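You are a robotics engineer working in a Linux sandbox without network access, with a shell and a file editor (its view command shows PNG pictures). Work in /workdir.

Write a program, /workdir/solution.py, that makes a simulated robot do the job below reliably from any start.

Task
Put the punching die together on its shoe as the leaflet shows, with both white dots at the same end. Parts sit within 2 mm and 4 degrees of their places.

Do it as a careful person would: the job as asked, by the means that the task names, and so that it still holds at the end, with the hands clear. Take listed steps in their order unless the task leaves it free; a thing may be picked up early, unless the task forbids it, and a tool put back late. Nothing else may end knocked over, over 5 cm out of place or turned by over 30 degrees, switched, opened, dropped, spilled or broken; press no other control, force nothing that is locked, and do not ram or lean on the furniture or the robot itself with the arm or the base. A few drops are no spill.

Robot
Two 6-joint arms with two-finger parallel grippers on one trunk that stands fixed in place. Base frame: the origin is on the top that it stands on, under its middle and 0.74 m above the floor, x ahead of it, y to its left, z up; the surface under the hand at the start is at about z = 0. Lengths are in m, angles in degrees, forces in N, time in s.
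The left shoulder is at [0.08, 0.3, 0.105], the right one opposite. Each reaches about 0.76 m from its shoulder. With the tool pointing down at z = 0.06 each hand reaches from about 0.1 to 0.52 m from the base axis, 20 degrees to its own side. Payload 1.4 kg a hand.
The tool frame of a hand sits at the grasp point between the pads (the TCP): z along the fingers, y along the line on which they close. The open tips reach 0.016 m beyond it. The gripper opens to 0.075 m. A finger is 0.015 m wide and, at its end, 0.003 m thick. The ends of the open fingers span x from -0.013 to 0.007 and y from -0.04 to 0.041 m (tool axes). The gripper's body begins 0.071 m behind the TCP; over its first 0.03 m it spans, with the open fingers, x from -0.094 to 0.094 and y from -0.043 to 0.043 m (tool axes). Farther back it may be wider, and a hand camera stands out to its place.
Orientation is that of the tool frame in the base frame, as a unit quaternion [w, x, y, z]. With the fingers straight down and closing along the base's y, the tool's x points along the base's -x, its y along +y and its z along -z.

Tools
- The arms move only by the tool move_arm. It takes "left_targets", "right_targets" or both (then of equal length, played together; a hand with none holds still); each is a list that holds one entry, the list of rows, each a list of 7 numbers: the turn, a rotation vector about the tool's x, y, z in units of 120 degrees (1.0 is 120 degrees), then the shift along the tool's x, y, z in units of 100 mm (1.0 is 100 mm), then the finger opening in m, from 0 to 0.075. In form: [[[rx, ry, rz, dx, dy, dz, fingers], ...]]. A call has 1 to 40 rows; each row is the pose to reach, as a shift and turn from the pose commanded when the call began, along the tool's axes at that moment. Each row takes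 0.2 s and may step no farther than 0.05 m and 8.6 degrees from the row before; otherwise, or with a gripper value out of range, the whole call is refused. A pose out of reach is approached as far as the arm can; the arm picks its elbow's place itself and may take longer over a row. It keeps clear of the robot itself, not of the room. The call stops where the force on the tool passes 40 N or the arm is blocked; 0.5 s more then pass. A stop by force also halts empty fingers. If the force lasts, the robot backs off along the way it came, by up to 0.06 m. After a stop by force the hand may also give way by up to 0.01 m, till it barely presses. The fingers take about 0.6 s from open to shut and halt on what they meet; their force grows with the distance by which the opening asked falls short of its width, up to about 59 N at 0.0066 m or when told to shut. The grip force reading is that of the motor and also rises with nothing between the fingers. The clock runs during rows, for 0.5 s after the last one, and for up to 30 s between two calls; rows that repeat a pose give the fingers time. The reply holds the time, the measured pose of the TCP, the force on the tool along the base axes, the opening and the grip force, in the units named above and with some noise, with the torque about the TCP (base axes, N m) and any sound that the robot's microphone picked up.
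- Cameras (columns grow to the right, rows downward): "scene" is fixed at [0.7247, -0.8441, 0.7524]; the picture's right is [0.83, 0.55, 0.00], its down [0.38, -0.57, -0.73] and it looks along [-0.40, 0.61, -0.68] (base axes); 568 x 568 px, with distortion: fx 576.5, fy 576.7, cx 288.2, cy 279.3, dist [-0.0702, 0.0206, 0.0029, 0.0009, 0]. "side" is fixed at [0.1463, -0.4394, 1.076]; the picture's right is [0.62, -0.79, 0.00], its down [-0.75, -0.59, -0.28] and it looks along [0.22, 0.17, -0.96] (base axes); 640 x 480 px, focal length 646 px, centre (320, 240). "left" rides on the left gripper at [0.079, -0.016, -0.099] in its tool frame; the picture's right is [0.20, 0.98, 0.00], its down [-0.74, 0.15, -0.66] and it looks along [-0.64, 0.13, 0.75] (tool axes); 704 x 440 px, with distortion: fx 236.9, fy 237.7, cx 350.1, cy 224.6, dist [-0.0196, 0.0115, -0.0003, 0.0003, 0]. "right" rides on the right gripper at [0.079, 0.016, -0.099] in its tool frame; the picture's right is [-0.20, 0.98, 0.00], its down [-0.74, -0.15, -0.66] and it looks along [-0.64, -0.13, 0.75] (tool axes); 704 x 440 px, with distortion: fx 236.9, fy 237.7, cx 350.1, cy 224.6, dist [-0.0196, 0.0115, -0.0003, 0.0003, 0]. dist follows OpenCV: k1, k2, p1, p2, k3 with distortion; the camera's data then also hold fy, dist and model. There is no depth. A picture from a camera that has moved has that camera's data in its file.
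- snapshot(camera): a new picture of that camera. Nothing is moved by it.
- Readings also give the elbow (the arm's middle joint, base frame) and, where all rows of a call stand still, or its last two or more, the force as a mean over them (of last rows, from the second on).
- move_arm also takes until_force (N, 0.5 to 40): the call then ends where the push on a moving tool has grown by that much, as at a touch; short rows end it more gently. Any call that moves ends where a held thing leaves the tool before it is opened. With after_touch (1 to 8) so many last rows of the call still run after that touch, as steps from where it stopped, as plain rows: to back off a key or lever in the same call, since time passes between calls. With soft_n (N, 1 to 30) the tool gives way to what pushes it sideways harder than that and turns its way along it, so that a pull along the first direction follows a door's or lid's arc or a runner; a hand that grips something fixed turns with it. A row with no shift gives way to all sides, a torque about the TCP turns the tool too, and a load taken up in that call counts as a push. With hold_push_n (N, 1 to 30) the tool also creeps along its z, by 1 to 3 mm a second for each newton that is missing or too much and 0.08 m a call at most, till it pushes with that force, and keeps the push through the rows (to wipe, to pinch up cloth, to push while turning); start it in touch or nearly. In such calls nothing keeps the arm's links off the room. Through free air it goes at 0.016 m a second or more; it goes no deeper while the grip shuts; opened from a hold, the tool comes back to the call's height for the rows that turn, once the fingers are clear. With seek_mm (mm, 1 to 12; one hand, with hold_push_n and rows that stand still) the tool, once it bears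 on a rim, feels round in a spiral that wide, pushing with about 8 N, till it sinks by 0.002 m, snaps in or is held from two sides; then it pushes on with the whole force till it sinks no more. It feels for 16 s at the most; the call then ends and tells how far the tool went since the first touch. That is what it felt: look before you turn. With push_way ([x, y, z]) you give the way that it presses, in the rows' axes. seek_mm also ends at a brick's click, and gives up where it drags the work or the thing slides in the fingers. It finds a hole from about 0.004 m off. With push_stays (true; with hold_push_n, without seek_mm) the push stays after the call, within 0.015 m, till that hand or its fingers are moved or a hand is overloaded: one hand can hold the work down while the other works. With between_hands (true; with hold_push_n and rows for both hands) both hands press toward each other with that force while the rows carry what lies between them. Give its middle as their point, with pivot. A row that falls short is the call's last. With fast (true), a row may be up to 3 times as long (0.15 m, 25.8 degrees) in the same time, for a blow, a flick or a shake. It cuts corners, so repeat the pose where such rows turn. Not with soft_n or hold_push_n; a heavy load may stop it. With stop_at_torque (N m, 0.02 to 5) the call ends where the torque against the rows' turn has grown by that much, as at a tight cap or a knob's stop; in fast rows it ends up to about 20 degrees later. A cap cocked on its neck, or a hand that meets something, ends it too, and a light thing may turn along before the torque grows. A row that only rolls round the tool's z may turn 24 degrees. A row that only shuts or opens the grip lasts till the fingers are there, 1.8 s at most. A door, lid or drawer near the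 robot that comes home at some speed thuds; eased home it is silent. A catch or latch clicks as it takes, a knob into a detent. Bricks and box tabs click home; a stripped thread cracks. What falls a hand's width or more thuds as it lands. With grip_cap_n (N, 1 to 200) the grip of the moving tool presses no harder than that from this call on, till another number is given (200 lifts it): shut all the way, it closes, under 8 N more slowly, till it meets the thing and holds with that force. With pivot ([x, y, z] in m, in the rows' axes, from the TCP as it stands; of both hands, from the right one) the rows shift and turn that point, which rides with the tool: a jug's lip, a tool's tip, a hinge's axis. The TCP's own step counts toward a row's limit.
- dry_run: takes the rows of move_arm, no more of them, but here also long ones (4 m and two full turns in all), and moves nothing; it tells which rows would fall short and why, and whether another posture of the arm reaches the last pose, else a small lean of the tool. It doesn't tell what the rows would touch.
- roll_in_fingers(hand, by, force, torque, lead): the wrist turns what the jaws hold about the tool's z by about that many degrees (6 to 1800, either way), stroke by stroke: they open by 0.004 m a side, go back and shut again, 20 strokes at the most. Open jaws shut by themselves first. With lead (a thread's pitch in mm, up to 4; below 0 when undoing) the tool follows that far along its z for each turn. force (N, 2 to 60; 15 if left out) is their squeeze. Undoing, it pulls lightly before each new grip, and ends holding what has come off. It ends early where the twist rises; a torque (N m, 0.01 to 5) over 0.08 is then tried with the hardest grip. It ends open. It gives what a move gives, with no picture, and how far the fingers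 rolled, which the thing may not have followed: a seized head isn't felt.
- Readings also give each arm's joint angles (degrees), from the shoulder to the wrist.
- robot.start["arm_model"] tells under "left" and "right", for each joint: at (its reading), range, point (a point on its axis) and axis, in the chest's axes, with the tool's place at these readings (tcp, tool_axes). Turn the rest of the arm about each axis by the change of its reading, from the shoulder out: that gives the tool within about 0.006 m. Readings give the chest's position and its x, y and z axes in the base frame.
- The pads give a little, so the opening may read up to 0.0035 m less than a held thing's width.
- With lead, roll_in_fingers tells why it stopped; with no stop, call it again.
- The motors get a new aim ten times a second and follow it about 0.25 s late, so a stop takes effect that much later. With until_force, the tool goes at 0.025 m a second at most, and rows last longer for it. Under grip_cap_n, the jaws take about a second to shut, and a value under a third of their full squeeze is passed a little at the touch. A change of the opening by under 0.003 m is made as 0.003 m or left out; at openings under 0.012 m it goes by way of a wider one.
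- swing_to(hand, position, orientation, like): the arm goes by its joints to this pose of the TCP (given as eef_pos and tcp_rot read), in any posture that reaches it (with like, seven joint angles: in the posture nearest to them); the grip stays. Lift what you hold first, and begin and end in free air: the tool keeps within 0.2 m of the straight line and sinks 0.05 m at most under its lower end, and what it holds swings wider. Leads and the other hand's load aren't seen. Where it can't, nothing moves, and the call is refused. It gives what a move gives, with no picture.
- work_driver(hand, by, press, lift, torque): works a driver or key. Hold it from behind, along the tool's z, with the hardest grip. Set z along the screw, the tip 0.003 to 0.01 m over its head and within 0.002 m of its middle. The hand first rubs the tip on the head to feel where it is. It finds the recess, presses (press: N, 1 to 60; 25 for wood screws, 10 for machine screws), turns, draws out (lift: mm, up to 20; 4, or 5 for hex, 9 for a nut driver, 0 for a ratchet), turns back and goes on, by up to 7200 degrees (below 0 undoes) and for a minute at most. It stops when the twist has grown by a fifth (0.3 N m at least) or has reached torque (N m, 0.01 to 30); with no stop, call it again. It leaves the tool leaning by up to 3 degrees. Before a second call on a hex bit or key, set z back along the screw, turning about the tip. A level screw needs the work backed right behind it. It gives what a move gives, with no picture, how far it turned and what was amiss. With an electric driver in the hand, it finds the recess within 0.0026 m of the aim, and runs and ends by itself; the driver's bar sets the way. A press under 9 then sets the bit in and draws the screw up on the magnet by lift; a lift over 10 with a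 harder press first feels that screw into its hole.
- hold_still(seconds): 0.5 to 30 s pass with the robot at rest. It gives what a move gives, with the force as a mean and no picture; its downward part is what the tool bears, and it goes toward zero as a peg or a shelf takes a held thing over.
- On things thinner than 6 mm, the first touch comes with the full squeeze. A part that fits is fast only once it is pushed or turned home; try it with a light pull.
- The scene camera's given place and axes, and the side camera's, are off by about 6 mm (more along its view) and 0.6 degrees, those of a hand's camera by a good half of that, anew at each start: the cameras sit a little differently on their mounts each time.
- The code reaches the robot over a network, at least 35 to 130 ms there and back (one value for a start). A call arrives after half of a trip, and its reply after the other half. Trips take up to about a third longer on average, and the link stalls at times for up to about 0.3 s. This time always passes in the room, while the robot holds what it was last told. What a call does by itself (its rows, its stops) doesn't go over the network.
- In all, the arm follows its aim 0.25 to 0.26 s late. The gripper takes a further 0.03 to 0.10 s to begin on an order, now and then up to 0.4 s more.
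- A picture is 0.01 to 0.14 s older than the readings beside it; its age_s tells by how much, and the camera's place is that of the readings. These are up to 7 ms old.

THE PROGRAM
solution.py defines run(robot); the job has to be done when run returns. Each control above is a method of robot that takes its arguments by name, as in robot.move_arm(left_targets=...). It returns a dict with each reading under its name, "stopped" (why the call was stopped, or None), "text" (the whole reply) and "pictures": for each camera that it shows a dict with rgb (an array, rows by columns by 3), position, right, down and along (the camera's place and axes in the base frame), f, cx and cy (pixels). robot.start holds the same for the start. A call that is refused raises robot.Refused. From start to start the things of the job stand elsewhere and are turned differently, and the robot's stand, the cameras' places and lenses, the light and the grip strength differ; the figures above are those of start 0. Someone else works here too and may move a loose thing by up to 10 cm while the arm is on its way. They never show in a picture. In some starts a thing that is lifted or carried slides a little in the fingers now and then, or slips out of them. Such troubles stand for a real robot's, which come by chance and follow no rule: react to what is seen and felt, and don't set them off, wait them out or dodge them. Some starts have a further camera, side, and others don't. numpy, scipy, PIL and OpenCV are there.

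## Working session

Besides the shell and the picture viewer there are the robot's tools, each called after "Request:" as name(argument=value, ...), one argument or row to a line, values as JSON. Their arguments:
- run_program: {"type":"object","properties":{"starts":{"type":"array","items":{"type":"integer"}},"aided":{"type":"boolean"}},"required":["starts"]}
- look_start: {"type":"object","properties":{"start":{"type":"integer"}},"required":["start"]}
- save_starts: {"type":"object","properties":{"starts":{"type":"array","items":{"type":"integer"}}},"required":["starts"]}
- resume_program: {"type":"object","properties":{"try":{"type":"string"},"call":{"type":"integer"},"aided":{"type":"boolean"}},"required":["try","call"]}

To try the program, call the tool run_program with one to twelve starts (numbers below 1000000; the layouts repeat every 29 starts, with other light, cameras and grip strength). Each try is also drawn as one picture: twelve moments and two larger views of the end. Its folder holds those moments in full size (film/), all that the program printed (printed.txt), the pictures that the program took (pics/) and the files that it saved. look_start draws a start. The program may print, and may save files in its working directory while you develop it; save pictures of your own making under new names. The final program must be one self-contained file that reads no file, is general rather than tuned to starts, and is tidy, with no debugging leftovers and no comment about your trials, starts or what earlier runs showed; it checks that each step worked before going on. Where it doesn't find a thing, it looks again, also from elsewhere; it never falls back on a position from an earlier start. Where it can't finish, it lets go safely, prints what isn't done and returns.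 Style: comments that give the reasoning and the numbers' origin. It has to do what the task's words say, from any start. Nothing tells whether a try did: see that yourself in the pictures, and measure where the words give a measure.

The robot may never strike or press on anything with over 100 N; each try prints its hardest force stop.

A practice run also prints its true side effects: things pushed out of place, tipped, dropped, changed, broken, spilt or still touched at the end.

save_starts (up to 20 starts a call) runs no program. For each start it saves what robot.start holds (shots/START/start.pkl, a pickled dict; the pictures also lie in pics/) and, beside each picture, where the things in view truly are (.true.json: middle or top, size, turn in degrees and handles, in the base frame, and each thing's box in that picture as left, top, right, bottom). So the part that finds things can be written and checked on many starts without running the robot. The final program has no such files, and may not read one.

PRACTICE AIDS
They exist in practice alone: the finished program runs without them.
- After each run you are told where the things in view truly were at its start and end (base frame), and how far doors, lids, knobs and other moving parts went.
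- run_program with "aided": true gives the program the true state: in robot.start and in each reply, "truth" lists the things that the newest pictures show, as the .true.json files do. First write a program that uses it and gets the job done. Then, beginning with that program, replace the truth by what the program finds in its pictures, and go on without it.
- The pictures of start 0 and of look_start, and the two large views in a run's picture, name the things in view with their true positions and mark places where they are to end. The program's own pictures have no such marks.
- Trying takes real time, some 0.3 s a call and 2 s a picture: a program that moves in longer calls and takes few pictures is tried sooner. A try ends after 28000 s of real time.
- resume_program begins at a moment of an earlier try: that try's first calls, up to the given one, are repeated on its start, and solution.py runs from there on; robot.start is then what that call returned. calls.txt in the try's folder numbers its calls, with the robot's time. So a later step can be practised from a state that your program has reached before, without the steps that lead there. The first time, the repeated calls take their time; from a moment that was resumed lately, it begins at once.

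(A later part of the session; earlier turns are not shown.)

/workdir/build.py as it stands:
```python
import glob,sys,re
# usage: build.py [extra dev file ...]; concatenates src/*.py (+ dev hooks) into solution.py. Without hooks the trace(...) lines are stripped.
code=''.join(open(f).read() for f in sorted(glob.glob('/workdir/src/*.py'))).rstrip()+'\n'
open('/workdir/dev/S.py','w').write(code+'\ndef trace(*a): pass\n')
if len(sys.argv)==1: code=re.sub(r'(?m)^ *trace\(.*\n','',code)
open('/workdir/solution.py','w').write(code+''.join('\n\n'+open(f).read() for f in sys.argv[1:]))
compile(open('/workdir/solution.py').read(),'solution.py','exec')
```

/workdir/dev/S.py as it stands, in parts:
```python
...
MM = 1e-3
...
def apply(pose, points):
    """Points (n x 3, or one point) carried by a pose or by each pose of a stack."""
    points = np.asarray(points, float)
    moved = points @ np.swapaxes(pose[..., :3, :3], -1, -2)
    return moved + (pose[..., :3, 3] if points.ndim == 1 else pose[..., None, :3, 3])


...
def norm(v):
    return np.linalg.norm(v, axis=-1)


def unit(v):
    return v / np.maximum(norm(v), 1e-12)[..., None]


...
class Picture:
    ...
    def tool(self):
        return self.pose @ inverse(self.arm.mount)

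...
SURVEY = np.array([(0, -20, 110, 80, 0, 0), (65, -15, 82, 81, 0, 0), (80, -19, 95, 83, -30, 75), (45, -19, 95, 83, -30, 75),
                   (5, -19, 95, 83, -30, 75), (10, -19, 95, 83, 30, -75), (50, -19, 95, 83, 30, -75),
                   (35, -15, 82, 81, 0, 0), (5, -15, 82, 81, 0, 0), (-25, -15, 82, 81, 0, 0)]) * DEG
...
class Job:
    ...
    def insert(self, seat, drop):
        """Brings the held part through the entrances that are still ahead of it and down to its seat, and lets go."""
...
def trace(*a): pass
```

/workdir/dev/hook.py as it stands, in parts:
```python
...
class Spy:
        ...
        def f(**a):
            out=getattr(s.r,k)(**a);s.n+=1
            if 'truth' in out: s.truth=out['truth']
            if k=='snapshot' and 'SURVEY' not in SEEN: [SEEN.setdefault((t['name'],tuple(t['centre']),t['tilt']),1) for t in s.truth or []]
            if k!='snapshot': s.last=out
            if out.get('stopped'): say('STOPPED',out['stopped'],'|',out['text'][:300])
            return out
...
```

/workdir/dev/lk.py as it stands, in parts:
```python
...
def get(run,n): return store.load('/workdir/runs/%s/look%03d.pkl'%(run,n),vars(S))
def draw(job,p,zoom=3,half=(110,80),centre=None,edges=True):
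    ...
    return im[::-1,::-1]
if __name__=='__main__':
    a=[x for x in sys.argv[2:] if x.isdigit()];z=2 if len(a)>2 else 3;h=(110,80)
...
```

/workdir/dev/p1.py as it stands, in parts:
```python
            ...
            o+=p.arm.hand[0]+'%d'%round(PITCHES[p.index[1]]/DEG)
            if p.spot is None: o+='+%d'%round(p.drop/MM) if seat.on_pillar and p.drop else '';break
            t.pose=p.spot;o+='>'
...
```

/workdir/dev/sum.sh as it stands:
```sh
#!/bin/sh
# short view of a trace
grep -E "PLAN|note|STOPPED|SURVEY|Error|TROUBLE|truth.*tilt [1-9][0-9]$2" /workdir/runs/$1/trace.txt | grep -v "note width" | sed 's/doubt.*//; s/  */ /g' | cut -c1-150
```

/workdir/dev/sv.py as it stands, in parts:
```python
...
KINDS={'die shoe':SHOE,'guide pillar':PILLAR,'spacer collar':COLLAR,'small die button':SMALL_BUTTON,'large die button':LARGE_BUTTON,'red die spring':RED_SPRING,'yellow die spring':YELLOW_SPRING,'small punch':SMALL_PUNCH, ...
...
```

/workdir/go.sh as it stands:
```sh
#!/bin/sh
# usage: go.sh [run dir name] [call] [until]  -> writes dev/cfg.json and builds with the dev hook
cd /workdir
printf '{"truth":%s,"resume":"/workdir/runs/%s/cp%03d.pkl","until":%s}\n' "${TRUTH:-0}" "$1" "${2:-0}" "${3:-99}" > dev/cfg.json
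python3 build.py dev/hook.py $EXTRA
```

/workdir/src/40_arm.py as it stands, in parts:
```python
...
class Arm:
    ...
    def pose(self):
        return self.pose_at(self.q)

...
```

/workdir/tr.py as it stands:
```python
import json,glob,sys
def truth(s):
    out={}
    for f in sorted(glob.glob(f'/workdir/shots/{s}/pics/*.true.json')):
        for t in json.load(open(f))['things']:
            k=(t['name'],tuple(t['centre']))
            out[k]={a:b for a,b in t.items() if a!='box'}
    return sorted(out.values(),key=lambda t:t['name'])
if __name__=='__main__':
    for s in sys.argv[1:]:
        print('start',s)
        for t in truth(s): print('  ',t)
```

```bash
cd /workdir && dev/sum.sh 020_start0 '|push'; python3 dev/p1.py 2>&1 | tail -3
```

```text
343 PLAN top plate 0 at [0.412 -0.519] right cost 2.2 pitch 25 drop 0 t 1
348 push z28.7 rtz [-0.8 1.0 0.2] turn [-0.0 -0.0 0.2] eq [0.1 -0.2 0.2 -0.1 -0.0 -0.0] Fz 2
357 push z115.5 rtz [0.1 0.8 -0.6] turn [0.0 0.1 0.2] eq [0.1 0.1 -0.1 0.0 -0.1 -0.1] Fz 1
358 push z110.0 rtz [0.1 -0.2 -1.2] turn [-0.0 0.1 -0.0] eq [-0.0 0.1 0.1 -0.1 -0.0 -0.0] Fz 2
358 note try 0 offset [0. 0.] tried [-0.12 0.81] lag -1.2
359 note depth [7.77 8.11] off [-0.06 0.09 0.04 0.18]
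360 push z95.8 rtz [0.8 -0.1 -0.0] turn [0.1 -0.0 -0.1] eq [-0.1 0.2 -0.3 0.1 -0.1 0.1] Fz -8
361 push z82.5 rtz [0.7 0.4 1.8] turn [0.2 -0.3 -0.1] eq [-0.0 -0.1 -0.1 -0.0 -0.1 0.2] Fz 3
366 note proud 0.1 lean 1.0 support 0.74
    for st in sum(STEPS,[]):
              ~~~^^^^^^^^^^
TypeError: can only concatenate list (not "tuple") to list
```

```bash
cd /workdir && sed -i 's/for st in sum(STEPS,\[\])/for st in STEPS/; s/seat.on_pillar and //' dev/p1.py && ./go.sh none 0 && (python3 dev/p1.py > v/p1.txt 2>&1 &)
```

```text
(no output)
```

Request:
run_program(
  starts=[291,292,293,294],
  aided=true,
)

```text
start 291: the program ran to its end; ended at 530 s after 309 calls; force stops 0; side effects: none; picture: runs/021_start291/film.png
truly, at the start (base frame, m): die shoe middle [0.373, -0.141, 0.012], turned 144.0 degrees; guide pillar middle [0.134, 0.035, 0.06], turned -45.0 degrees; spacer collar middle [0.372, -0.309, 0.007], turned 136.0 degrees; guide pillar middle [0.175, -0.005, 0.06], turned -45.0 degrees; spacer collar middle [0.524, -0.266, 0.007], turned -144.0 degrees; small die button middle [0.512, -0.452, 0.014], turned 179.0 degrees; red die spring middle [0.477, -0.366, 0.014], turned -165.0 degrees; small punch middle [0.185, -0.061, 0.023], turned -157.0 degrees; large die button middle [0.648, -0.416, 0.014], turned -46.0 degrees; yellow die spring middle [0.451, -0.308, 0.014], turned 119.0 degrees; large punch middle [0.273, -0.182, 0.023], turned 45.0 degrees; stripper plate middle [0.281, 0.185, 0.006], turned -174.0 degrees; top plate middle [0.633, -0.281, 0.023], turned -50.0 degrees; spotting blue tin middle [0.304, 0.375, 0.03], turned -45.0 degrees; leaflet middle [0.641, 0.008, 0.133], turned -44.0 degrees
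truly, at the end (base frame, m): die shoe middle [0.373, -0.141, 0.012], turned 144.0 degrees; guide pillar middle [0.331, -0.083, 0.032], turned -55.0 degrees; spacer collar middle [0.372, -0.309, 0.007], turned 136.0 degrees; guide pillar middle [0.433, -0.184, 0.061], turned -101.0 degrees; spacer collar middle [0.524, -0.266, 0.007], turned -144.0 degrees; small die button middle [0.393, -0.156, 0.019], turned -135.0 degrees; red die spring middle [0.477, -0.366, 0.014], turned -165.0 degrees; small punch middle [0.185, -0.061, 0.023], turned -157.0 degrees; large die button middle [0.352, -0.127, 0.019], turned 2.0 degrees; yellow die spring middle [0.451, -0.308, 0.014], turned 119.0 degrees; large punch middle [0.273, -0.182, 0.023], turned 45.0 degrees; stripper plate middle [0.281, 0.185, 0.006], turned -174.0 degrees; top plate middle [0.633, -0.281, 0.023], turned -50.0 degrees; spotting blue tin middle [0.304, 0.375, 0.03], turned -45.0 degrees; leaflet middle [0.641, 0.008, 0.133], turned -44.0 degrees
Not done: the pillar stays -10 mm over its seat
calls 309 real 478

start 292: the program ran to its end; ended at 719 s after 393 calls; force stops 0; side effects: none; picture: runs/021_start292/film.png
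truly, at the start (base frame, m): die shoe middle [0.39, -0.094, 0.012], turned -35.0 degrees; guide pillar middle [0.099, 0.071, 0.06], turned -45.0 degrees; spacer collar middle [0.278, -0.17, 0.007], turned 58.0 degrees; guide pillar middle [0.139, 0.03, 0.06], turned -45.0 degrees; spacer collar middle [0.586, -0.307, 0.007], turned 81.0 degrees; small die button middle [0.428, -0.425, 0.014], turned 23.0 degrees; red die spring middle [0.506, -0.195, 0.014], turned -119.0 degrees; small punch middle [0.146, -0.105, 0.023], turned 177.0 degrees; large die button middle [0.42, -0.29, 0.014], turned -175.0 degrees; yellow die spring middle [0.308, -0.231, 0.014], turned 57.0 degrees; large punch middle [0.249, -0.307, 0.023], turned -128.0 degrees; stripper plate middle [0.206, 0.102, 0.006], turned 109.0 degrees; top plate middle [0.748, -0.306, 0.023], turned -57.0 degrees; spotting blue tin middle [0.269, 0.41, 0.03], turned -45.0 degrees; leaflet middle [0.552, 0.047, 0.133], turned -38.0 degrees
truly, at the end (base frame, m): die shoe middle [0.39, -0.094, 0.012], turned -35.0 degrees; guide pillar middle [0.329, -0.051, 0.061], turned -80.0 degrees; spacer collar middle [0.33, -0.051, 0.031], turned 74.0 degrees; guide pillar middle [0.45, -0.137, 0.061], turned -91.0 degrees; spacer collar middle [0.45, -0.137, 0.031], turned 107.0 degrees; small die button middle [0.369, -0.079, 0.02], turned 78.0 degrees; red die spring middle [0.369, -0.08, 0.06], turned -92.0 degrees; small punch middle [0.37, -0.08, 0.062], turned 152.0 degrees; yellow die spring middle [0.41, -0.109, 0.06], turned 111.0 degrees; large punch middle [0.411, -0.109, 0.062], turned -103.0 degrees; stripper plate middle [0.39, -0.094, 0.044], turned -35.0 degrees; top plate middle [0.39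, -0.094, 0.108], turned -35.0 degrees; spotting blue tin middle [0.269, 0.41, 0.03], turned -45.0 degrees
calls 393 real 873

start 293: the program ran to its end; ended at 865 s after 483 calls; force stops 0; side effects: none; picture: runs/021_start293/film.png
truly, at the start (base frame, m): die shoe middle [0.358, -0.123, 0.012], turned -44.0 degrees; guide pillar middle [0.099, 0.071, 0.06], turned -45.0 degrees; spacer collar middle [0.276, -0.185, 0.007], turned 101.0 degrees; guide pillar middle [0.139, 0.03, 0.06], turned -45.0 degrees; spacer collar middle [0.264, -0.404, 0.007], turned 28.0 degrees; small die button middle [0.503, -0.243, 0.014], turned -88.0 degrees; red die spring middle [0.545, -0.286, 0.014], turned -171.0 degrees; small punch middle [0.157, -0.033, 0.023], turned -87.0 degrees; large die button middle [0.349, -0.24, 0.014], turned -78.0 degrees; yellow die spring middle [0.561, -0.509, 0.014], turned -8.0 degrees; large punch middle [0.212, -0.209, 0.023], turned 166.0 degrees; stripper plate middle [0.208, 0.163, 0.006], turned -88.0 degrees; top plate middle [0.427, -0.035, 0.023], turned 142.0 degrees; spotting blue tin middle [0.269, 0.41, 0.03], turned -45.0 degrees; leaflet middle [0.621, 0.005, 0.133], turned -42.0 degrees
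truly, at the end (base frame, m): die shoe middle [0.358, -0.123, 0.012], turned -44.0 degrees; guide pillar middle [0.411, -0.174, 0.061], turned -18.0 degrees; spacer collar middle [0.411, -0.174, 0.031], turned 129.0 degrees; guide pillar middle [0.305, -0.072, 0.061], turned -79.0 degrees; spacer collar middle [0.305, -0.072, 0.031], turned 94.0 degrees; small die button middle [0.34, -0.106, 0.019], turned -49.0 degrees; red die spring middle [0.34, -0.105, 0.06], turned -139.0 degrees; small punch middle [0.34, -0.105, 0.062], turned -121.0 degrees; large die button middle [0.376, -0.141, 0.019], turned -61.0 degrees; yellow die spring middle [0.375, -0.14, 0.06], turned 57.0 degrees; large punch middle [0.376, -0.14, 0.062], turned -177.0 degrees; stripper plate middle [0.358, -0.123, 0.044], turned -44.0 degrees; top plate middle [0.358, -0.122, 0.108], turned 136.0 degrees; spotting blue tin middle [0.269, 0.41, 0.03], turned -45.0 degrees
calls 483 real 1171

start 294: the program ran to its end; ended at 305 s after 208 calls; force stops 0; side effects: pd pillar1 is still touched; picture: runs/021_start294/film.png
truly, at the start (base frame, m): die shoe middle [0.402, -0.129, 0.012], turned -37.0 degrees; guide pillar middle [0.099, 0.071, 0.06], turned -45.0 degrees; spacer collar middle [0.499, -0.078, 0.007], turned 160.0 degrees; guide pillar middle [0.139, 0.03, 0.06], turned -45.0 degrees; spacer collar middle [0.345, -0.214, 0.007], turned 29.0 degrees; small die button middle [0.379, -0.372, 0.014], turned -1.0 degrees; red die spring middle [0.669, -0.334, 0.014], turned -164.0 degrees; small punch middle [0.058, -0.069, 0.023], turned -9.0 degrees; large die button middle [0.215, -0.295, 0.014], turned 2.0 degrees; yellow die spring middle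 [0.54, -0.185, 0.014], turned -169.0 degrees; large punch middle [0.145, -0.253, 0.023], turned -124.0 degrees; stripper plate middle [0.237, 0.227, 0.006], turned -10.0 degrees; top plate middle [0.519, -0.375, 0.023], turned -123.0 degrees; spotting blue tin middle [0.269, 0.41, 0.03], turned -45.0 degrees; leaflet middle [0.633, -0.005, 0.133], turned -49.0 degrees
truly, at the end (base frame, m): die shoe middle [0.402, -0.129, 0.012], turned -37.0 degrees; guide pillar middle [0.099, 0.071, 0.06], turned -45.0 degrees; spacer collar middle [0.499, -0.078, 0.007], turned 160.0 degrees; guide pillar middle [0.341, -0.084, 0.096], turned -82.0 degrees; spacer collar middle [0.345, -0.214, 0.007], turned 29.0 degrees; small die button middle [0.382, -0.114, 0.019], turned 42.0 degrees; red die spring middle [0.669, -0.334, 0.014], turned -164.0 degrees; small punch middle [0.058, -0.069, 0.023], turned -9.0 degrees; large die button middle [0.422, -0.144, 0.019], turned 36.0 degrees; yellow die spring middle [0.54, -0.185, 0.014], turned -169.0 degrees; large punch middle [0.145, -0.253, 0.023], turned -124.0 degrees; stripper plate middle [0.237, 0.227, 0.006], turned -10.0 degrees; top plate middle [0.519, -0.375, 0.023], turned -123.0 degrees; spotting blue tin middle [0.269, 0.41, 0.03], turned -45.0 degrees; leaflet middle [0.633, -0.005, 0.133], turned -49.0 degrees
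Not done: too much went wrong; last of all, out of the right arm's reach
calls 208 real 315
```

```bash
cd /workdir; cat v/p1.txt; for s in 291 294; do echo == $s; dev/sum.sh 021_start$s | head -48| cut -c1-130; done
```

```text
0 6s  SB:r15 LB:r20 P:r15 P:r30 C:r20+8 C:r30+4 SP:r35 RS:r15 YS:r20 SP:r20 LP:r25 TP:r25
1 8s  SB:r10 LB:r35 P:r10 P:r10 C:r10+12 C:r10+12 SP:r25 RS:r10 YS:r10 SP:r10 LP:r10 TP:r30
2 15s  SB:r10 LB:r10 P:r10 P:r10 C:r10+12 C:r20+8 SP:r10 RS:r10 YS:r5 SP:r10 LP:r10 TP:r55>r10
3 9s  SB:r10 LB:r10 P:r10 P:r10 C:r10+12 C:r10+12 SP:l30 RS:r15 YS:r25 SP:r10 LP:r10 TP:r10
4 11s  SB:r10 LB:r10 P:r10 P:r10 C:r15+12 C:r15+12 SP:l5>r10 RS:r35 YS:r15 SP:r25 LP:r0 TP:r10
5 11s  SB:l10 LB:l10 P:l25 P:l20 C:l10+12 C:l20+8 SP:FAIL(r0.575) RS:l10 YS:l10 SP:l10 LP:l10 TP:l15
6 14s  SB:r15 LB:r10 P:r10 P:r10 C:r10+12 C:r35 SP:l5>r10 RS:r10 YS:r10 SP:r10 LP:r10 TP:r25
7 21s  SB:l10 LB:l10 P:l25 P:l20 C:l10+12 C:r-15 SP:FAIL(r0.590) RS:l10 YS:l5 SP:l10 LP:l10 TP:l10
8 18s  SB:l10 LB:l10 P:l10 P:l10 C:l10+12 C:l10+12 SP:l5 RS:l10 YS:l10 SP:l10 LP:l10 TP:l20
9 10s  SB:r10 LB:r40 P:r10 P:r20 C:r15+12 C:r20+8 SP:l5>r25 RS:r40 YS:r10 SP:r15 LP:r15 TP:r20
10 10s  SB:l15 LB:r15 P:l10 P:l10 C:l10+12 C:l10+12 SP:l5 RS:r20 YS:l10 SP:l5 LP:l0 TP:l25
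11 11s  SB:r10 LB:FAIL(r0.733) P:r15 P:r10 C:r15+12 C:r10+12 SP:l5>r10 RS:r20 YS:r10 SP:r10 LP:r5 TP:r30
12 11s  SB:r10 LB:r10 P:r15 P:r10 C:r20+8 C:r30+4 SP:l10>r5 RS:r10 YS:r40 SP:r10 LP:r10 TP:r10
13 9s  SB:l10 LB:l10 P:l25 P:l20 C:l10+12 C:l10+12 SP:FAIL(r0.639) RS:l10 YS:l10 SP:l10 LP:l10 TP:l10
14 9s  SB:l10 LB:l10 P:l25 P:l20 C:l10+12 C:l15+12 SP:FAIL(r0.622) RS:l10 YS:l10 SP:l25 LP:l10 TP:l10
15 9s  SB:r10 LB:r10 P:r10 P:r10 C:r10+12 C:r45 SP:r15 RS:r10 YS:r10 SP:r40 LP:r10 TP:r20
16 15s  SB:l10 LB:l10 P:l10 P:l10 C:l10+12 C:r20+8 SP:l5 RS:l10 YS:l10 SP:l10 LP:l-5 TP:r10>l10
17 14s  SB:r10 LB:r10 P:r10 P:r10 C:r15+12 C:r10+12 SP:r20 RS:r10 YS:r15 SP:r10 LP:r10 TP:r45>r10
18 12s  SB:l10 LB:l10 P:l25 P:l20 C:l0+12 C:l15+12 SP:l20>l5 RS:l10 YS:l10 SP:l10 LP:l10 TP:l10
19 9s  SB:r10 LB:r10 P:r10 P:r10 C:r35 C:r10+12 SP:r20 RS:r10 YS:r15 SP:r10 LP:r5 TP:r15
20 12s  SB:r15 LB:r10 P:r25 P:r15 C:r25+4 C:r15+12 SP:r-15+16 RS:r15 YS:r30 SP:r20 LP:r15 TP:r45
21 10s  SB:r10 LB:r10 P:r10 P:r15 C:r10+12 C:FAIL(r0.677) SP:r20 RS:r20 YS:r10 SP:r10 LP:r10 TP:r25
22 12s  SB:r10 LB:r20 P:r10 P:r10 C:r15+12 C:FAIL(r0.690) SP:l5>r5 RS:r30 YS:r15 SP:r10 LP:r10 TP:r10
23 14s  SB:r10 LB:r10 P:r10 P:r10 C:r10+12 C:r10+12 SP:r5 RS:r25 YS:r15 SP:r10 LP:r10 TP:r50
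24 7s  SB:r50 LB:r30 P:r15 P:r10 C:r35 C:r15+12 SP:r35 RS:r10 YS:r10 SP:r15 LP:r15 TP:r20
25 11s  SB:r10 LB:r55>r10 P:r10 P:r15 C:r30+4 C:r20+8 SP:l10>r10 RS:r20 YS:r10 SP:r-10 LP:r10 TP:r15
26 9s  SB:r10 LB:r10 P:r10 P:r10 C:l10+12 C:r10+12 SP:l15 RS:r10 YS:r40 SP:r10 LP:r10 TP:r15
27 15s  SB:r45 LB:r25 P:r10 P:r10 C:r10+12 C:r15+12 SP:l5>r10 RS:r10 YS:FAIL(r0.684) SP:r10 LP:r10 TP:r10
28 10s  SB:r10 LB:r10 P:r10 P:r15 C:r40 C:r20+8 SP:r15 RS:r10 YS:r10 SP:r10 LP:r10 TP:r25
== 291
44 SURVEY 15 missing [] errors [0.0 -0.2 0.1 2.8 0.8 -1.4] [-0.3 0.2 -0.3 -1.0 -0.7 -1.5]
44 PLAN small button -25 at [0.506 -0.453] right cost 0.2 pitch 10 drop 0 t 84
46 TROUBLE the small button is not where it was | width 35.9 tool [501 -454 72]
52 note search small button [ 0.51 -0.45] [array([ 557.97, -444.39])]
52 PLAN small button -25 at [0.558 -0.444] right cost 0.7 pitch 20 drop 0 t 99
67 note try 0 offset [0. 0.] tried [0.34 0.12] lag 3.0
68 note depth [2.99] off [0.54 0.24]
88 note proud -0.3 lean 0.0 support 0.76
88 PLAN large button 25 at [0.641 -0.418] right cost 2.6 pitch 30 drop 0 t 158
98 note slid [ 0.23 0.8 0. -3.59 0.51 2.76] 0.4090370010808638 0.6845622308452215
103 note try 0 offset [0. 0.] tried [ 0.7 -0.33] lag 3.6
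104 note depth [1.76] off [1.01 0.82]
109 note try 1 offset [-0.3 0. ] tried [0.19 0.14] lag 2.3
110 note depth [3.67] off [1.35 1.19]
130 note proud 0.3 lean 0.4 support 0.82
130 PLAN pillar -74 at [0.172 -0.007] right cost 0.0 pitch 10 drop 0 t 237
145 note try 0 offset [0. 0.] tried [-0.94 0.24] lag 4.7
146 note depth [0.44] off [-0.97 0.41]
151 note try 1 offset [0.3 0. ] tried [ 0.06 -0.37] lag -1.0
158 note proud -0.4 lean 0.1 support 0.62
158 PLAN pillar 74 at [0.132 0.034] right cost 0.0 pitch 10 drop 0 t 284
168 note slid [0.87 5.82 0.07 0.52 0.43 6.37] 0.4605254384061758 0.6222128384733481
170 note slid [ 0.89 3.04 0.02 -1.91 0.16 3.97] 0.4821724351140694 0.5997400821692925
174 note try 0 offset [0. 0.] tried [21.12 15.19] lag 11.2
175 note slid [-1.98 14.99 -0.21 -4.03 0.12 1.33] 0.14300942700137279 0.601211081101482
175 note depth [-8.19] off [17.33 9.99]
177 note slid [-0.18 9.83 -0.02 -1.74 0.37 -1.31] 0.45514382237388856 0.678783527138091
182 note try 1 offset [0. 0.] tried [4.36 2.33] lag 5.4
183 note slid [-0.83 14.42 -0.07 -8.69 -0.13 -7.32] 0.12841983674892274 0.5240353603517846
183 note depth [5.61] off [-12.08 -9.09]
195 note proud 1.4 lean 2.2 support 0.27
223 note proud 9.5 lean 2.4 support 0.39
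252 note proud 11.6 lean 2.8 support 0.34
281 note proud -9.8 lean 2.3 support 0.36
309 TROUBLE hopeless the pillar stays -10 mm over its seat
== 294
44 SURVEY 15 missing [] errors [0.4 -0.1 -0.1 -1.8 1.6 3.0] [-0.2 0.6 -0.0 0.5 -1.2 1.4]
44 PLAN small button -25 at [0.383 -0.372] right cost 0.2 pitch 10 drop 0 t 85
59 note try 0 offset [0. 0.] tried [0.41 0.26] lag 1.6
80 note proud 0.2 lean 0.1 support 0.76
80 PLAN large button 25 at [0.218 -0.295] right cost 0.2 pitch 10 drop 0 t 143
95 note try 0 offset [0. 0.] tried [ 0.55 -0.66] lag 1.8
116 note proud -0.2 lean 0.1 support 0.81
116 PLAN pillar -74 at [0.143 0.031] right cost 0.0 pitch 10 drop 0 t 204
128 note slid [ -0.93 -11.87 0.1 -0.64 0.02 2.8 ] 0.433340620486441 0.5223069594242382
128 TROUBLE out of the right arm's reach | width 15.1 tool [346 -86 129]
131 PLAN pillar -74 at [0.362 -0.076] right cost 0.0 pitch 10 drop 0 t 227
131 TROUBLE out of the right arm's reach | width 15.1 tool [345 -84 141]
133 PLAN pillar -74 at [0.362 -0.076] right cost 0.0 pitch 10 drop 0 t 229
133 TROUBLE out of the right arm's reach | width 15.1 tool [345 -84 141]
135 PLAN pillar -74 at [0.362 -0.075] right cost 0.0 pitch 10 drop 0 t 231
135 TROUBLE out of the right arm's reach | width 15.1 tool [345 -84 141]
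137 PLAN pillar -74 at [0.362 -0.075] right cost 0.0 pitch 10 drop 0 t 234
137 TROUBLE out of the right arm's reach | width 15.1 tool [345 -84 141]
139 PLAN pillar -74 at [0.362 -0.075] right cost 0.0 pitch 10 drop 0 t 236
139 TROUBLE out of the right arm's reach | width 15.1 tool [345 -84 141]
141 PLAN pillar -74 at [0.362 -0.075] right cost 0.0 pitch 10 drop 0 t 239
141 TROUBLE out of the right arm's reach | width 15.1 tool [346 -84 141]
143 PLAN pillar -74 at [0.362 -0.075] right cost 0.0 pitch 10 drop 0 t 241
143 TROUBLE out of the right arm's reach | width 15.1 tool [346 -84 141]
145 PLAN pillar -74 at [0.362 -0.075] right cost 0.0 pitch 10 drop 0 t 243
145 TROUBLE out of the right arm's reach | width 15.1 tool [346 -84 141]
147 PLAN pillar -74 at [0.362 -0.075] right cost 0.0 pitch 10 drop 0 t 246
147 TROUBLE out of the right arm's reach | width 15.1 tool [346 -84 141]
149 PLAN pillar -74 at [0.362 -0.075] right cost 0.0 pitch 10 drop 0 t 248
149 TROUBLE out of the right arm's reach | width 15.1 tool [346 -84 141]
151 PLAN pillar -74 at [0.362 -0.075] right cost 0.0 pitch 10 drop 0 t 251
151 TROUBLE out of the right arm's reach | width 15.1 tool [346 -84 141]
153 PLAN pillar -74 at [0.362 -0.075] right cost 0.0 pitch 10 drop 0 t 253
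153 TROUBLE out of the right arm's reach | width 15.1 tool [346 -84 141]
155 PLAN pillar -74 at [0.362 -0.075] right cost 0.0 pitch 10 drop 0 t 255
155 TROUBLE out of the right arm's reach | width 15.1 tool [346 -84 141]
157 PLAN pillar -74 at [0.362 -0.075] right cost 0.0 pitch 10 drop 0 t 257
157 TROUBLE out of the right arm's reach | width 15.1 tool [346 -84 141]
159 PLAN pillar -74 at [0.362 -0.075] right cost 0.0 pitch 10 drop 0 t 260
159 TROUBLE out of the right arm's reach | width 15.1 tool [346 -83 141]
161 PLAN pillar -74 at [0.362 -0.075] right cost 0.0 pitch 10 drop 0 t 262
161 TROUBLE out of the right arm's reach | width 15.1 tool [346 -83 141]
163 PLAN pillar -74 at [0.362 -0.075] right cost 0.0 pitch 10 drop 0 t 264
163 TROUBLE out of the right arm's reach | width 15.1 tool [346 -83 141]
165 PLAN pillar -74 at [0.362 -0.075] right cost 0.0 pitch 10 drop 0 t 267
165 TROUBLE out of the right arm's reach | width 15.1 tool [346 -84 141]
167 PLAN pillar -74 at [0.362 -0.075] right cost 0.0 pitch 10 drop 0 t 269
167 TROUBLE out of the right arm's reach | width 15.1 tool [346 -84 141]
```

```bash
cd /workdir && cat > dev/sum.sh <<'E'
#!/bin/sh
# short view of a trace: the notable lines only ($2: more patterns)
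grep -E "PLAN.*relay|note (slid|search|try [1-9]|proud (-?[1-9]|.*lean [1-9]|.*support 0\.[0-3]))|STOPPED|SURVEY.*missing \[.[a-z]|Error|TROUBLE|truth.*tilt [1-9][0-9]$2" /workdir/runs/$1/trace.txt | sed 's/doubt.*//; s/\(\.[0-9][0-9]\)[0-9][0-9][0-9]*/\1/g; s/  */ /g; s/ note//' | cut -c1-140 | head -${N:-25}
E
for s in 292 293; do echo == $s; dev/sum.sh 021_start$s; done; awk '$1>=124 && $1<=128' runs/021_start294/trace.txt | cut -c1-130; python3 - <<'E'
import sys;sys.path.insert(0,'/workdir/dev')
from lk import *
L=[('021_start294',n) for n in (125,128)]+[('021_start291',n) for n in (165,168,170,175)]
import os
ims=[]
for r,n in L:
    while not os.path.exists('/workdir/runs/%s/look%03d.pkl'%(r,n)): n-=1
    job,p,tr=get(r,n);print(r,n,[(t['centre'],t['tilt']) for t in tr if 'pillar' in t['name']])
    ims.append(draw(job,p,zoom=1,half=(200,170)))
cv2.imwrite('/workdir/v/a.png',np.vstack([np.hstack(ims[:3]),np.hstack(ims[3:])])[...,::-1])
E
```

```text
== 292
65 try 1 offset [-0.3 0. ] tried [0.35 0.1 ] lag 1.9
353 PLAN top plate 0 at [0.745 -0.307] right cost 10.2 pitch 55 drop 0 relay [0.40 -0.36] t 761
363 slid [-0.18 0.37 -0.04 -0.15 0.17 -1.37] 0.47 0.70
392 proud 0.4 lean 1.0 support 0.8
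== 293
168 TROUBLE the collar is not where it was | width 42.0 tool [256 -192 56]
174 search collar [ 0.26 -0.19] [array([ 215.38, -255.6 ])]
183 STOPPED stopped in row 9 (right hand): the held thing left the tool; the commanded pose is now the measured one | time_s: 332.1
183 TROUBLE stopped in row 9 (right hand): the held thing left the tool; the commanded pose is now the measured one | width 0.0 tool [311 -2
191 search collar [ 0.31 -0.22] [array([ 301.01, -213.44])]
265 try 1 offset [-0.3 0.15] tried [-0.44 0.47] lag 5.2
271 try 2 offset [ 0.15 -0.45] tried [-0.29 -0.54] lag 2.9
272 slid [ 0. -3.09 -0. 0.17 0.02 -0.17] 0.43 0.80
277 try 3 offset [ 0.45 -0.45] tried [ 0.8 -0.41] lag 3.1
283 try 4 offset [-0.45 0.75] tried [-0.68 0.4 ] lag 5.7
289 try 5 offset [ 0.45 -0.9 ] tried [ 0.65 -0.49] lag 0.5
318 slid [ 0.04 -2.91 0. 0.11 0.1 0.61] 0.60 0.71
348 try 1 offset [0.15 0.15] tried [0.07 0.14] lag 2.4
354 try 2 offset [0.3 0.15] tried [-0.24 -0.18] lag 2.6
360 try 3 offset [0.6 0.45] tried [-0.14 0.34] lag 1.7
393 proud 1.0 lean 0.3 support 0.71
420 try 1 offset [-0.15 -0.3 ] tried [-0.31 -0.18] lag 0.8
426 proud 1.1 lean 0.1 support 0.88
431 slid [ 0.03 -1.75 0. 0.99 0.13 -1.65] 0.63 0.86
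460 proud 1.1 lean 1.0 support 0.82
471 proud 1.1 lean 1.1 support 0.84
482 proud 0.9 lean 1.0 support 0.82
124  glide z38.6 rtz [-2.9 -1.1 0.0] turn [-0.6 -0.0 -0.1] eq [-0.1 0.1 -0.1 0.6 0.2 0.0] Fz -6
125  travel right [36 21 76 75 -2 -0] err [2.3 1.5 2.2] bias [-0.1 -0.0 0.0 0.0 -0.0 -0.2]
126  look grain 780 links 205 own [-0.04 -0.02 -0.14] [0.5 -0.1 -0.1]
126   fit best 0 of 1 pillar sup 0.42 n 134 x [-0.2 -0.4 -0.0] [0.0 -0.0 -0.0] 0.05 doubt [0.17 0.24 0.00] [0.25 0.11 0.14]
126   fit best 7 of 9 pillar sup 0.46 n 136 x [0.1 0.1 -0.0] [1.8 0.1 0.4] -0.13 doubt [0.19 0.69 0.00] [1.43 0.23 1.13]
126   fit best 5 of 9 pillar sup 0.46 n 137 x [0.1 5.9 0.0] [1.4 0.2 0.6] -0.14 doubt [0.19 0.68 0.00] [1.42 0.23 1.13]
126   fit assembly shoe sup 0.62 n 381 x [0.0 -0.0 -0.1] [-0.1 0.2 0.2] 0.12 doubt [0.11 0.09 0.06] [0.18 0.13 0.32]
127  down  z29.0 rtz [-0.7 0.4 -1.0] turn [0.1 0.2 0.1] eq [-0.1 -0.1 0.4 -0.2 -0.2 -0.2] Fz -1
128  look grain 818 links 198 own [0.08 -0.07 0.03] [-0.4 -0.0 0.1]
128   fit best 0 of 1 pillar sup 0.43 n 134 x [0.1 -0.2 0.0] [0.0 0.1 0.0] 0.01 doubt [0.15 0.21 0.00] [0.20 0.11 0.13]
128   fit best 0 of 9 pillar sup 0.51 n 125 x [-1.0 0.2 -0.0] [-0.3 0.0 2.5] 0.17 doubt [0.19 0.65 0.00] [1.55 0.23 1.33]
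128   fit best 0 of 9 pillar sup 0.52 n 125 x [-0.9 0.1 -0.0] [-0.6 0.0 2.8] 0.18 doubt [0.19 0.64 0.00] [1.52 0.24 1.31]
128   note slid [ -0.93 -11.87   0.1   -0.64   0.02   2.8 ] 0.433340620486441 0.5223069594242382
128   fit assembly shoe sup 0.64 n 390 x [0.0 -0.0 0.0] [-0.2 -0.0 0.5] 0.14 doubt [0.11 0.09 0.06] [0.17 0.13 0.30]
128 TROUBLE out of the right arm's reach | width 15.1 tool [346 -86 129]
021_start294 123 [([0.099, 0.071, 0.06], 0), ([0.139, 0.031, 0.06], 0)]
021_start294 128 [([0.099, 0.071, 0.06], 0), ([0.342, -0.086, 0.084], 1)]
021_start291 165 [([0.134, 0.035, 0.06], 0), ([0.433, -0.184, 0.061], 0)]
021_start291 168 [([0.306, -0.099, 0.093], 0), ([0.433, -0.184, 0.061], 0)]
021_start291 170 [([0.31, -0.1, 0.079], 6), ([0.433, -0.184, 0.061], 0)]
021_start291 175 [([0.329, -0.086, 0.08], 11), ([0.433, -0.184, 0.061], 0)]
```

View /workdir/v/a.png

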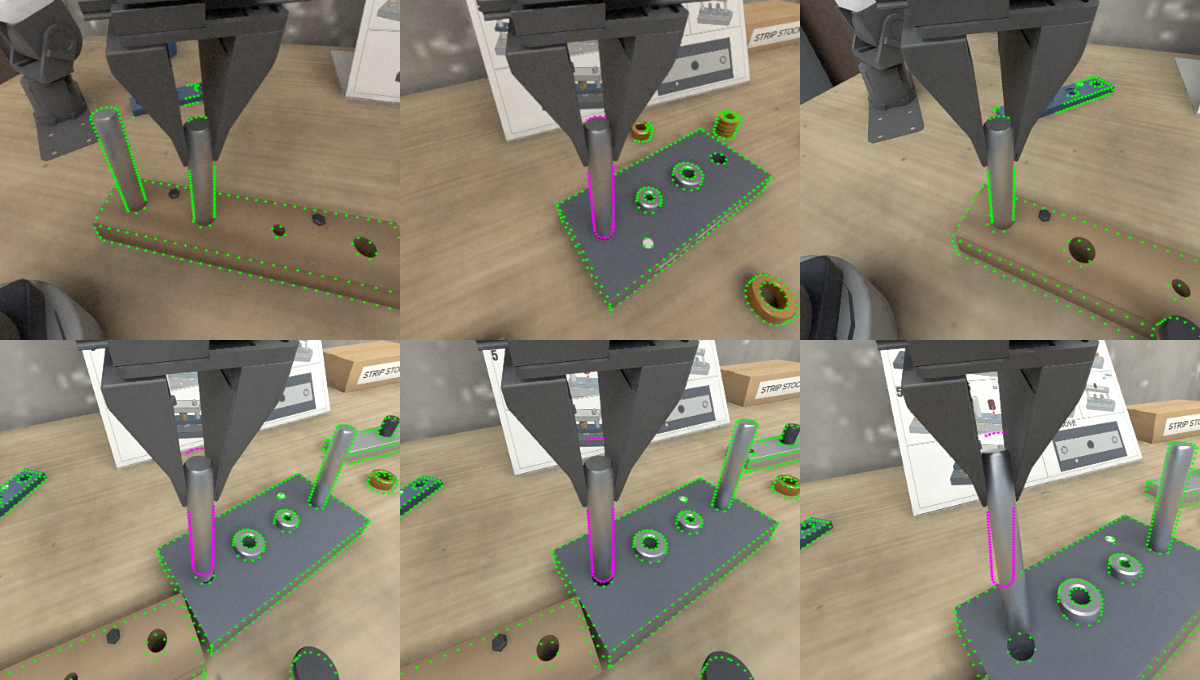

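```bash
cd /workdir && cat > dev/held.py <<'E'
from lk import *
import os,re
from sv import KINDS
def looks(run): return sorted(int(f[-7:-4]) for f in glob.glob('/workdir/runs/%s/look*.pkl'%run))
def true_pose(job,tr,thing):
    sh=[t for t in tr if t['name']=='die shoe'];c=[t for t in tr if KINDS.get(t['name']) is thing.kind]
    if not sh or not c: return None
    off=np.r_[job.shoe.pose[:2,3]-sh[0]['centre'][:2],0];mid=apply(thing.pose,[0,0,thing.kind.height/2])
    t=min(c,key=lambda t:norm(np.array(t['centre'])+off-mid));return np.array(t['centre'])+off,t['tilt']
if __name__=='__main__':
  for run in sys.argv[1:]:
    last=None;o=''
    for n in looks(run):
        job,p,tr=get(run,n);t=p.arm.held
        if not t or not tr: last=None;continue
        r=true_pose(job,tr,t)
        if r is None: continue
        if t.kind is not last: o+='\n'+t.kind.name[:12].ljust(12)
        last=t.kind;e=(r[0]-apply(t.pose,[0,0,t.kind.height/2]))/MM;h=unit(p.tool[:2,1]);o+=' %d(%.0f %.0f %.0f|%d)'%(n,e[0]*h[1]-e[1]*h[0],e[:2]@h,e[2],r[1])
    print(run,o.replace('-0 ','0 ').replace('-0|','0|'))
E
python3 dev/held.py 021_start291 021_start292 021_start293 | cut -c1-190; awk '$1>=177 && $1<=192' runs/021_start293/trace.txt | grep -v "fit\|look"| cut -c1-400
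```

```text
021_start291 
small button 62(-2 1 0|0) 64(0 0 0|1) 68(-1 0 0|0)
large button 98(-5 1 3|1) 100(-1 0 0|2) 104(-1 0 1|2) 106(-1 -1 0|1) 110(-2 0 1|0)
pillar       140(0 0 0|1) 142(0 0 -1|0) 146(-1 0 0|0) 148(0 0 1|0)
pillar       168(-6 2 -1|0) 170(-3 0 -7|6) 175(-18 -1 -7|11) 177(-10 1 -8|10) 183(-22 0 -2|27)
021_start292 
small button 54(0 0 1|0) 56(0 1 1|1) 60(-1 0 1|1) 62(-1 1 0|1)
large button 97(-1 1 0|1) 99(0 0 0|0) 103(-1 1 1|0)
pillar       137(-1 0 1|0) 139(-1 1 1|0)
pillar       160(-1 1 1|1) 162(-1 0 1|0)
collar       182(0 0 0|1) 184(0 0 -1|1)
collar       210(-1 0 0|0) 212(-1 0 1|1)
stripper pla 237(-1 0 0|2) 239(1 0 0|1) 243(1 0 0|1)
red spring   263(0 0 1|0) 265(0 0 0|0) 269(0 1 0|0)
yellow sprin 285(1 0 1|0) 287(0 0 0|0) 291(1 0 0|0)
small punch  307(0 0 1|1) 309(-1 0 1|1) 315(0 0 1|1)
large punch  334(0 0 0|1) 336(1 0 0|1) 344(0 0 0|1)
top plate    363(-1 0 -1|1)
top plate    379(0 0 0|0) 381(0 1 0|1) 385(0 0 1|1)
021_start293 
small button 54(-1 0 -1|0) 56(0 0 0|0)
large button 92(-1 0 0|1) 94(0 -1 0|0) 99(-1 0 0|0)
pillar       130(0 0 0|0) 132(-1 0 0|0)
pillar       153(1 -1 1|1) 155(0 0 0|0)
collar       184(-6 11 -118|0)
collar       201(-1 -1 1|0) 203(0 0 0|0)
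collar       227(-1 0 1|1) 229(-1 0 1|0)
stripper pla 254(-1 0 0|0) 256(-1 0 -1|0) 260(-1 1 1|3) 262(-1 0 0|0) 266(0 1 1|0) 268(0 1 0|0) 272(0 1 0|3) 274(1 0 0|0) 278(0 1 0|2) 280(0 0 0|0) 284(0 0 1|1) 286(0 1 -1|0) 290(1 0 0|0)
red spring   312(-2 0 1|0) 314(-1 0 1|0) 318(-2 0 2|0)
yellow sprin 336(-2 0 1|0) 338(-2 0 1|0) 342(-2 0 1|0) 344(-2 0 1|1) 349(-2 1 1|1) 351(-2 0 1|1) 355(-2 0 1|1) 357(-2 0 1|1) 361(-2 0 0|1)
small punch  377(0 0 0|1) 379(0 0 0|0) 384(0 -1 0|0)
large punch  403(0 0 0|0) 405(0 -1 0|1) 411(0 -1 0|0) 415(-1 0 1|0) 417(0 0 0|0)
large punch  431(0 0 0|0)
top plate    447(0 1 0|0) 449(-1 -1 0|1) 453(0 0 0|2)
top plate    465(0 -1 0|0)
top plate    476(0 0 0|0)
177  down  z33.0 rtz [0.1 -0.4 -0.8] turn [-0.1 -0.0 0.1] eq [-0.0 0.0 0.2 -0.3 0.1 -0.1] Fz 3
178  glide z12.8 rtz [-0.2 1.4 -0.7] turn [0.0 -0.1 -0.0] eq [0.3 -0.1 0.2 -0.2 -0.0 0.3] Fz -1
179  push  z7.8 rtz [-0.1 0.7 -0.7] turn [-0.0 -0.2 -0.2] eq [0.1 -0.2 0.3 -0.3 -0.0 0.3] Fz 0
180   note width 26.2 of 28.0
181   held off (tool axes) [-0.1 -0.0 0.2] [-0.7 0.2 1.1]
182  glide z36.9 rtz [-1.0 -0.2 1.5] turn [0.1 0.1 -0.3] eq [-0.1 -0.2 -0.2 0.5 0.0 0.2] Fz -4
183 STOPPED stopped in row 9 (right hand): the held thing left the tool; the commanded pose is now the measured one | time_s: 332.1
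183 TROUBLE stopped in row 9 (right hand): the held thing left the tool; the commanded pose is now the measured one | width 0.0 tool [311 -222 137]
184    truth spacer collar [0.316, -0.21, 0.007] 68.0 tilt 0 [0.0, 0.014]
187  travel right [2 -16 118 66 -5 -23] err [0.4 0.1 -0.6] bias [-0.0 0.0 -0.1 0.1 -0.1 -0.0]
190  travel right [32 -16 117 66 5 36] err [-1.2 -0.2 0.3] bias [0.0 0.1 -0.1 0.1 0.1 -0.0]
191   note search collar [ 0.31 -0.22] [array([ 301.01, -213.44])]
191 CHECKPOINT
191 PLAN collar -74 at [0.301 -0.213] right cost 1.2 pitch 10 drop 12  t 339
192  travel right [20 -3 122 47 0 6] err [1.1 0.3 -0.5] bias [-0.0 0.1 -0.1 0.1 0.0 0.1]
```

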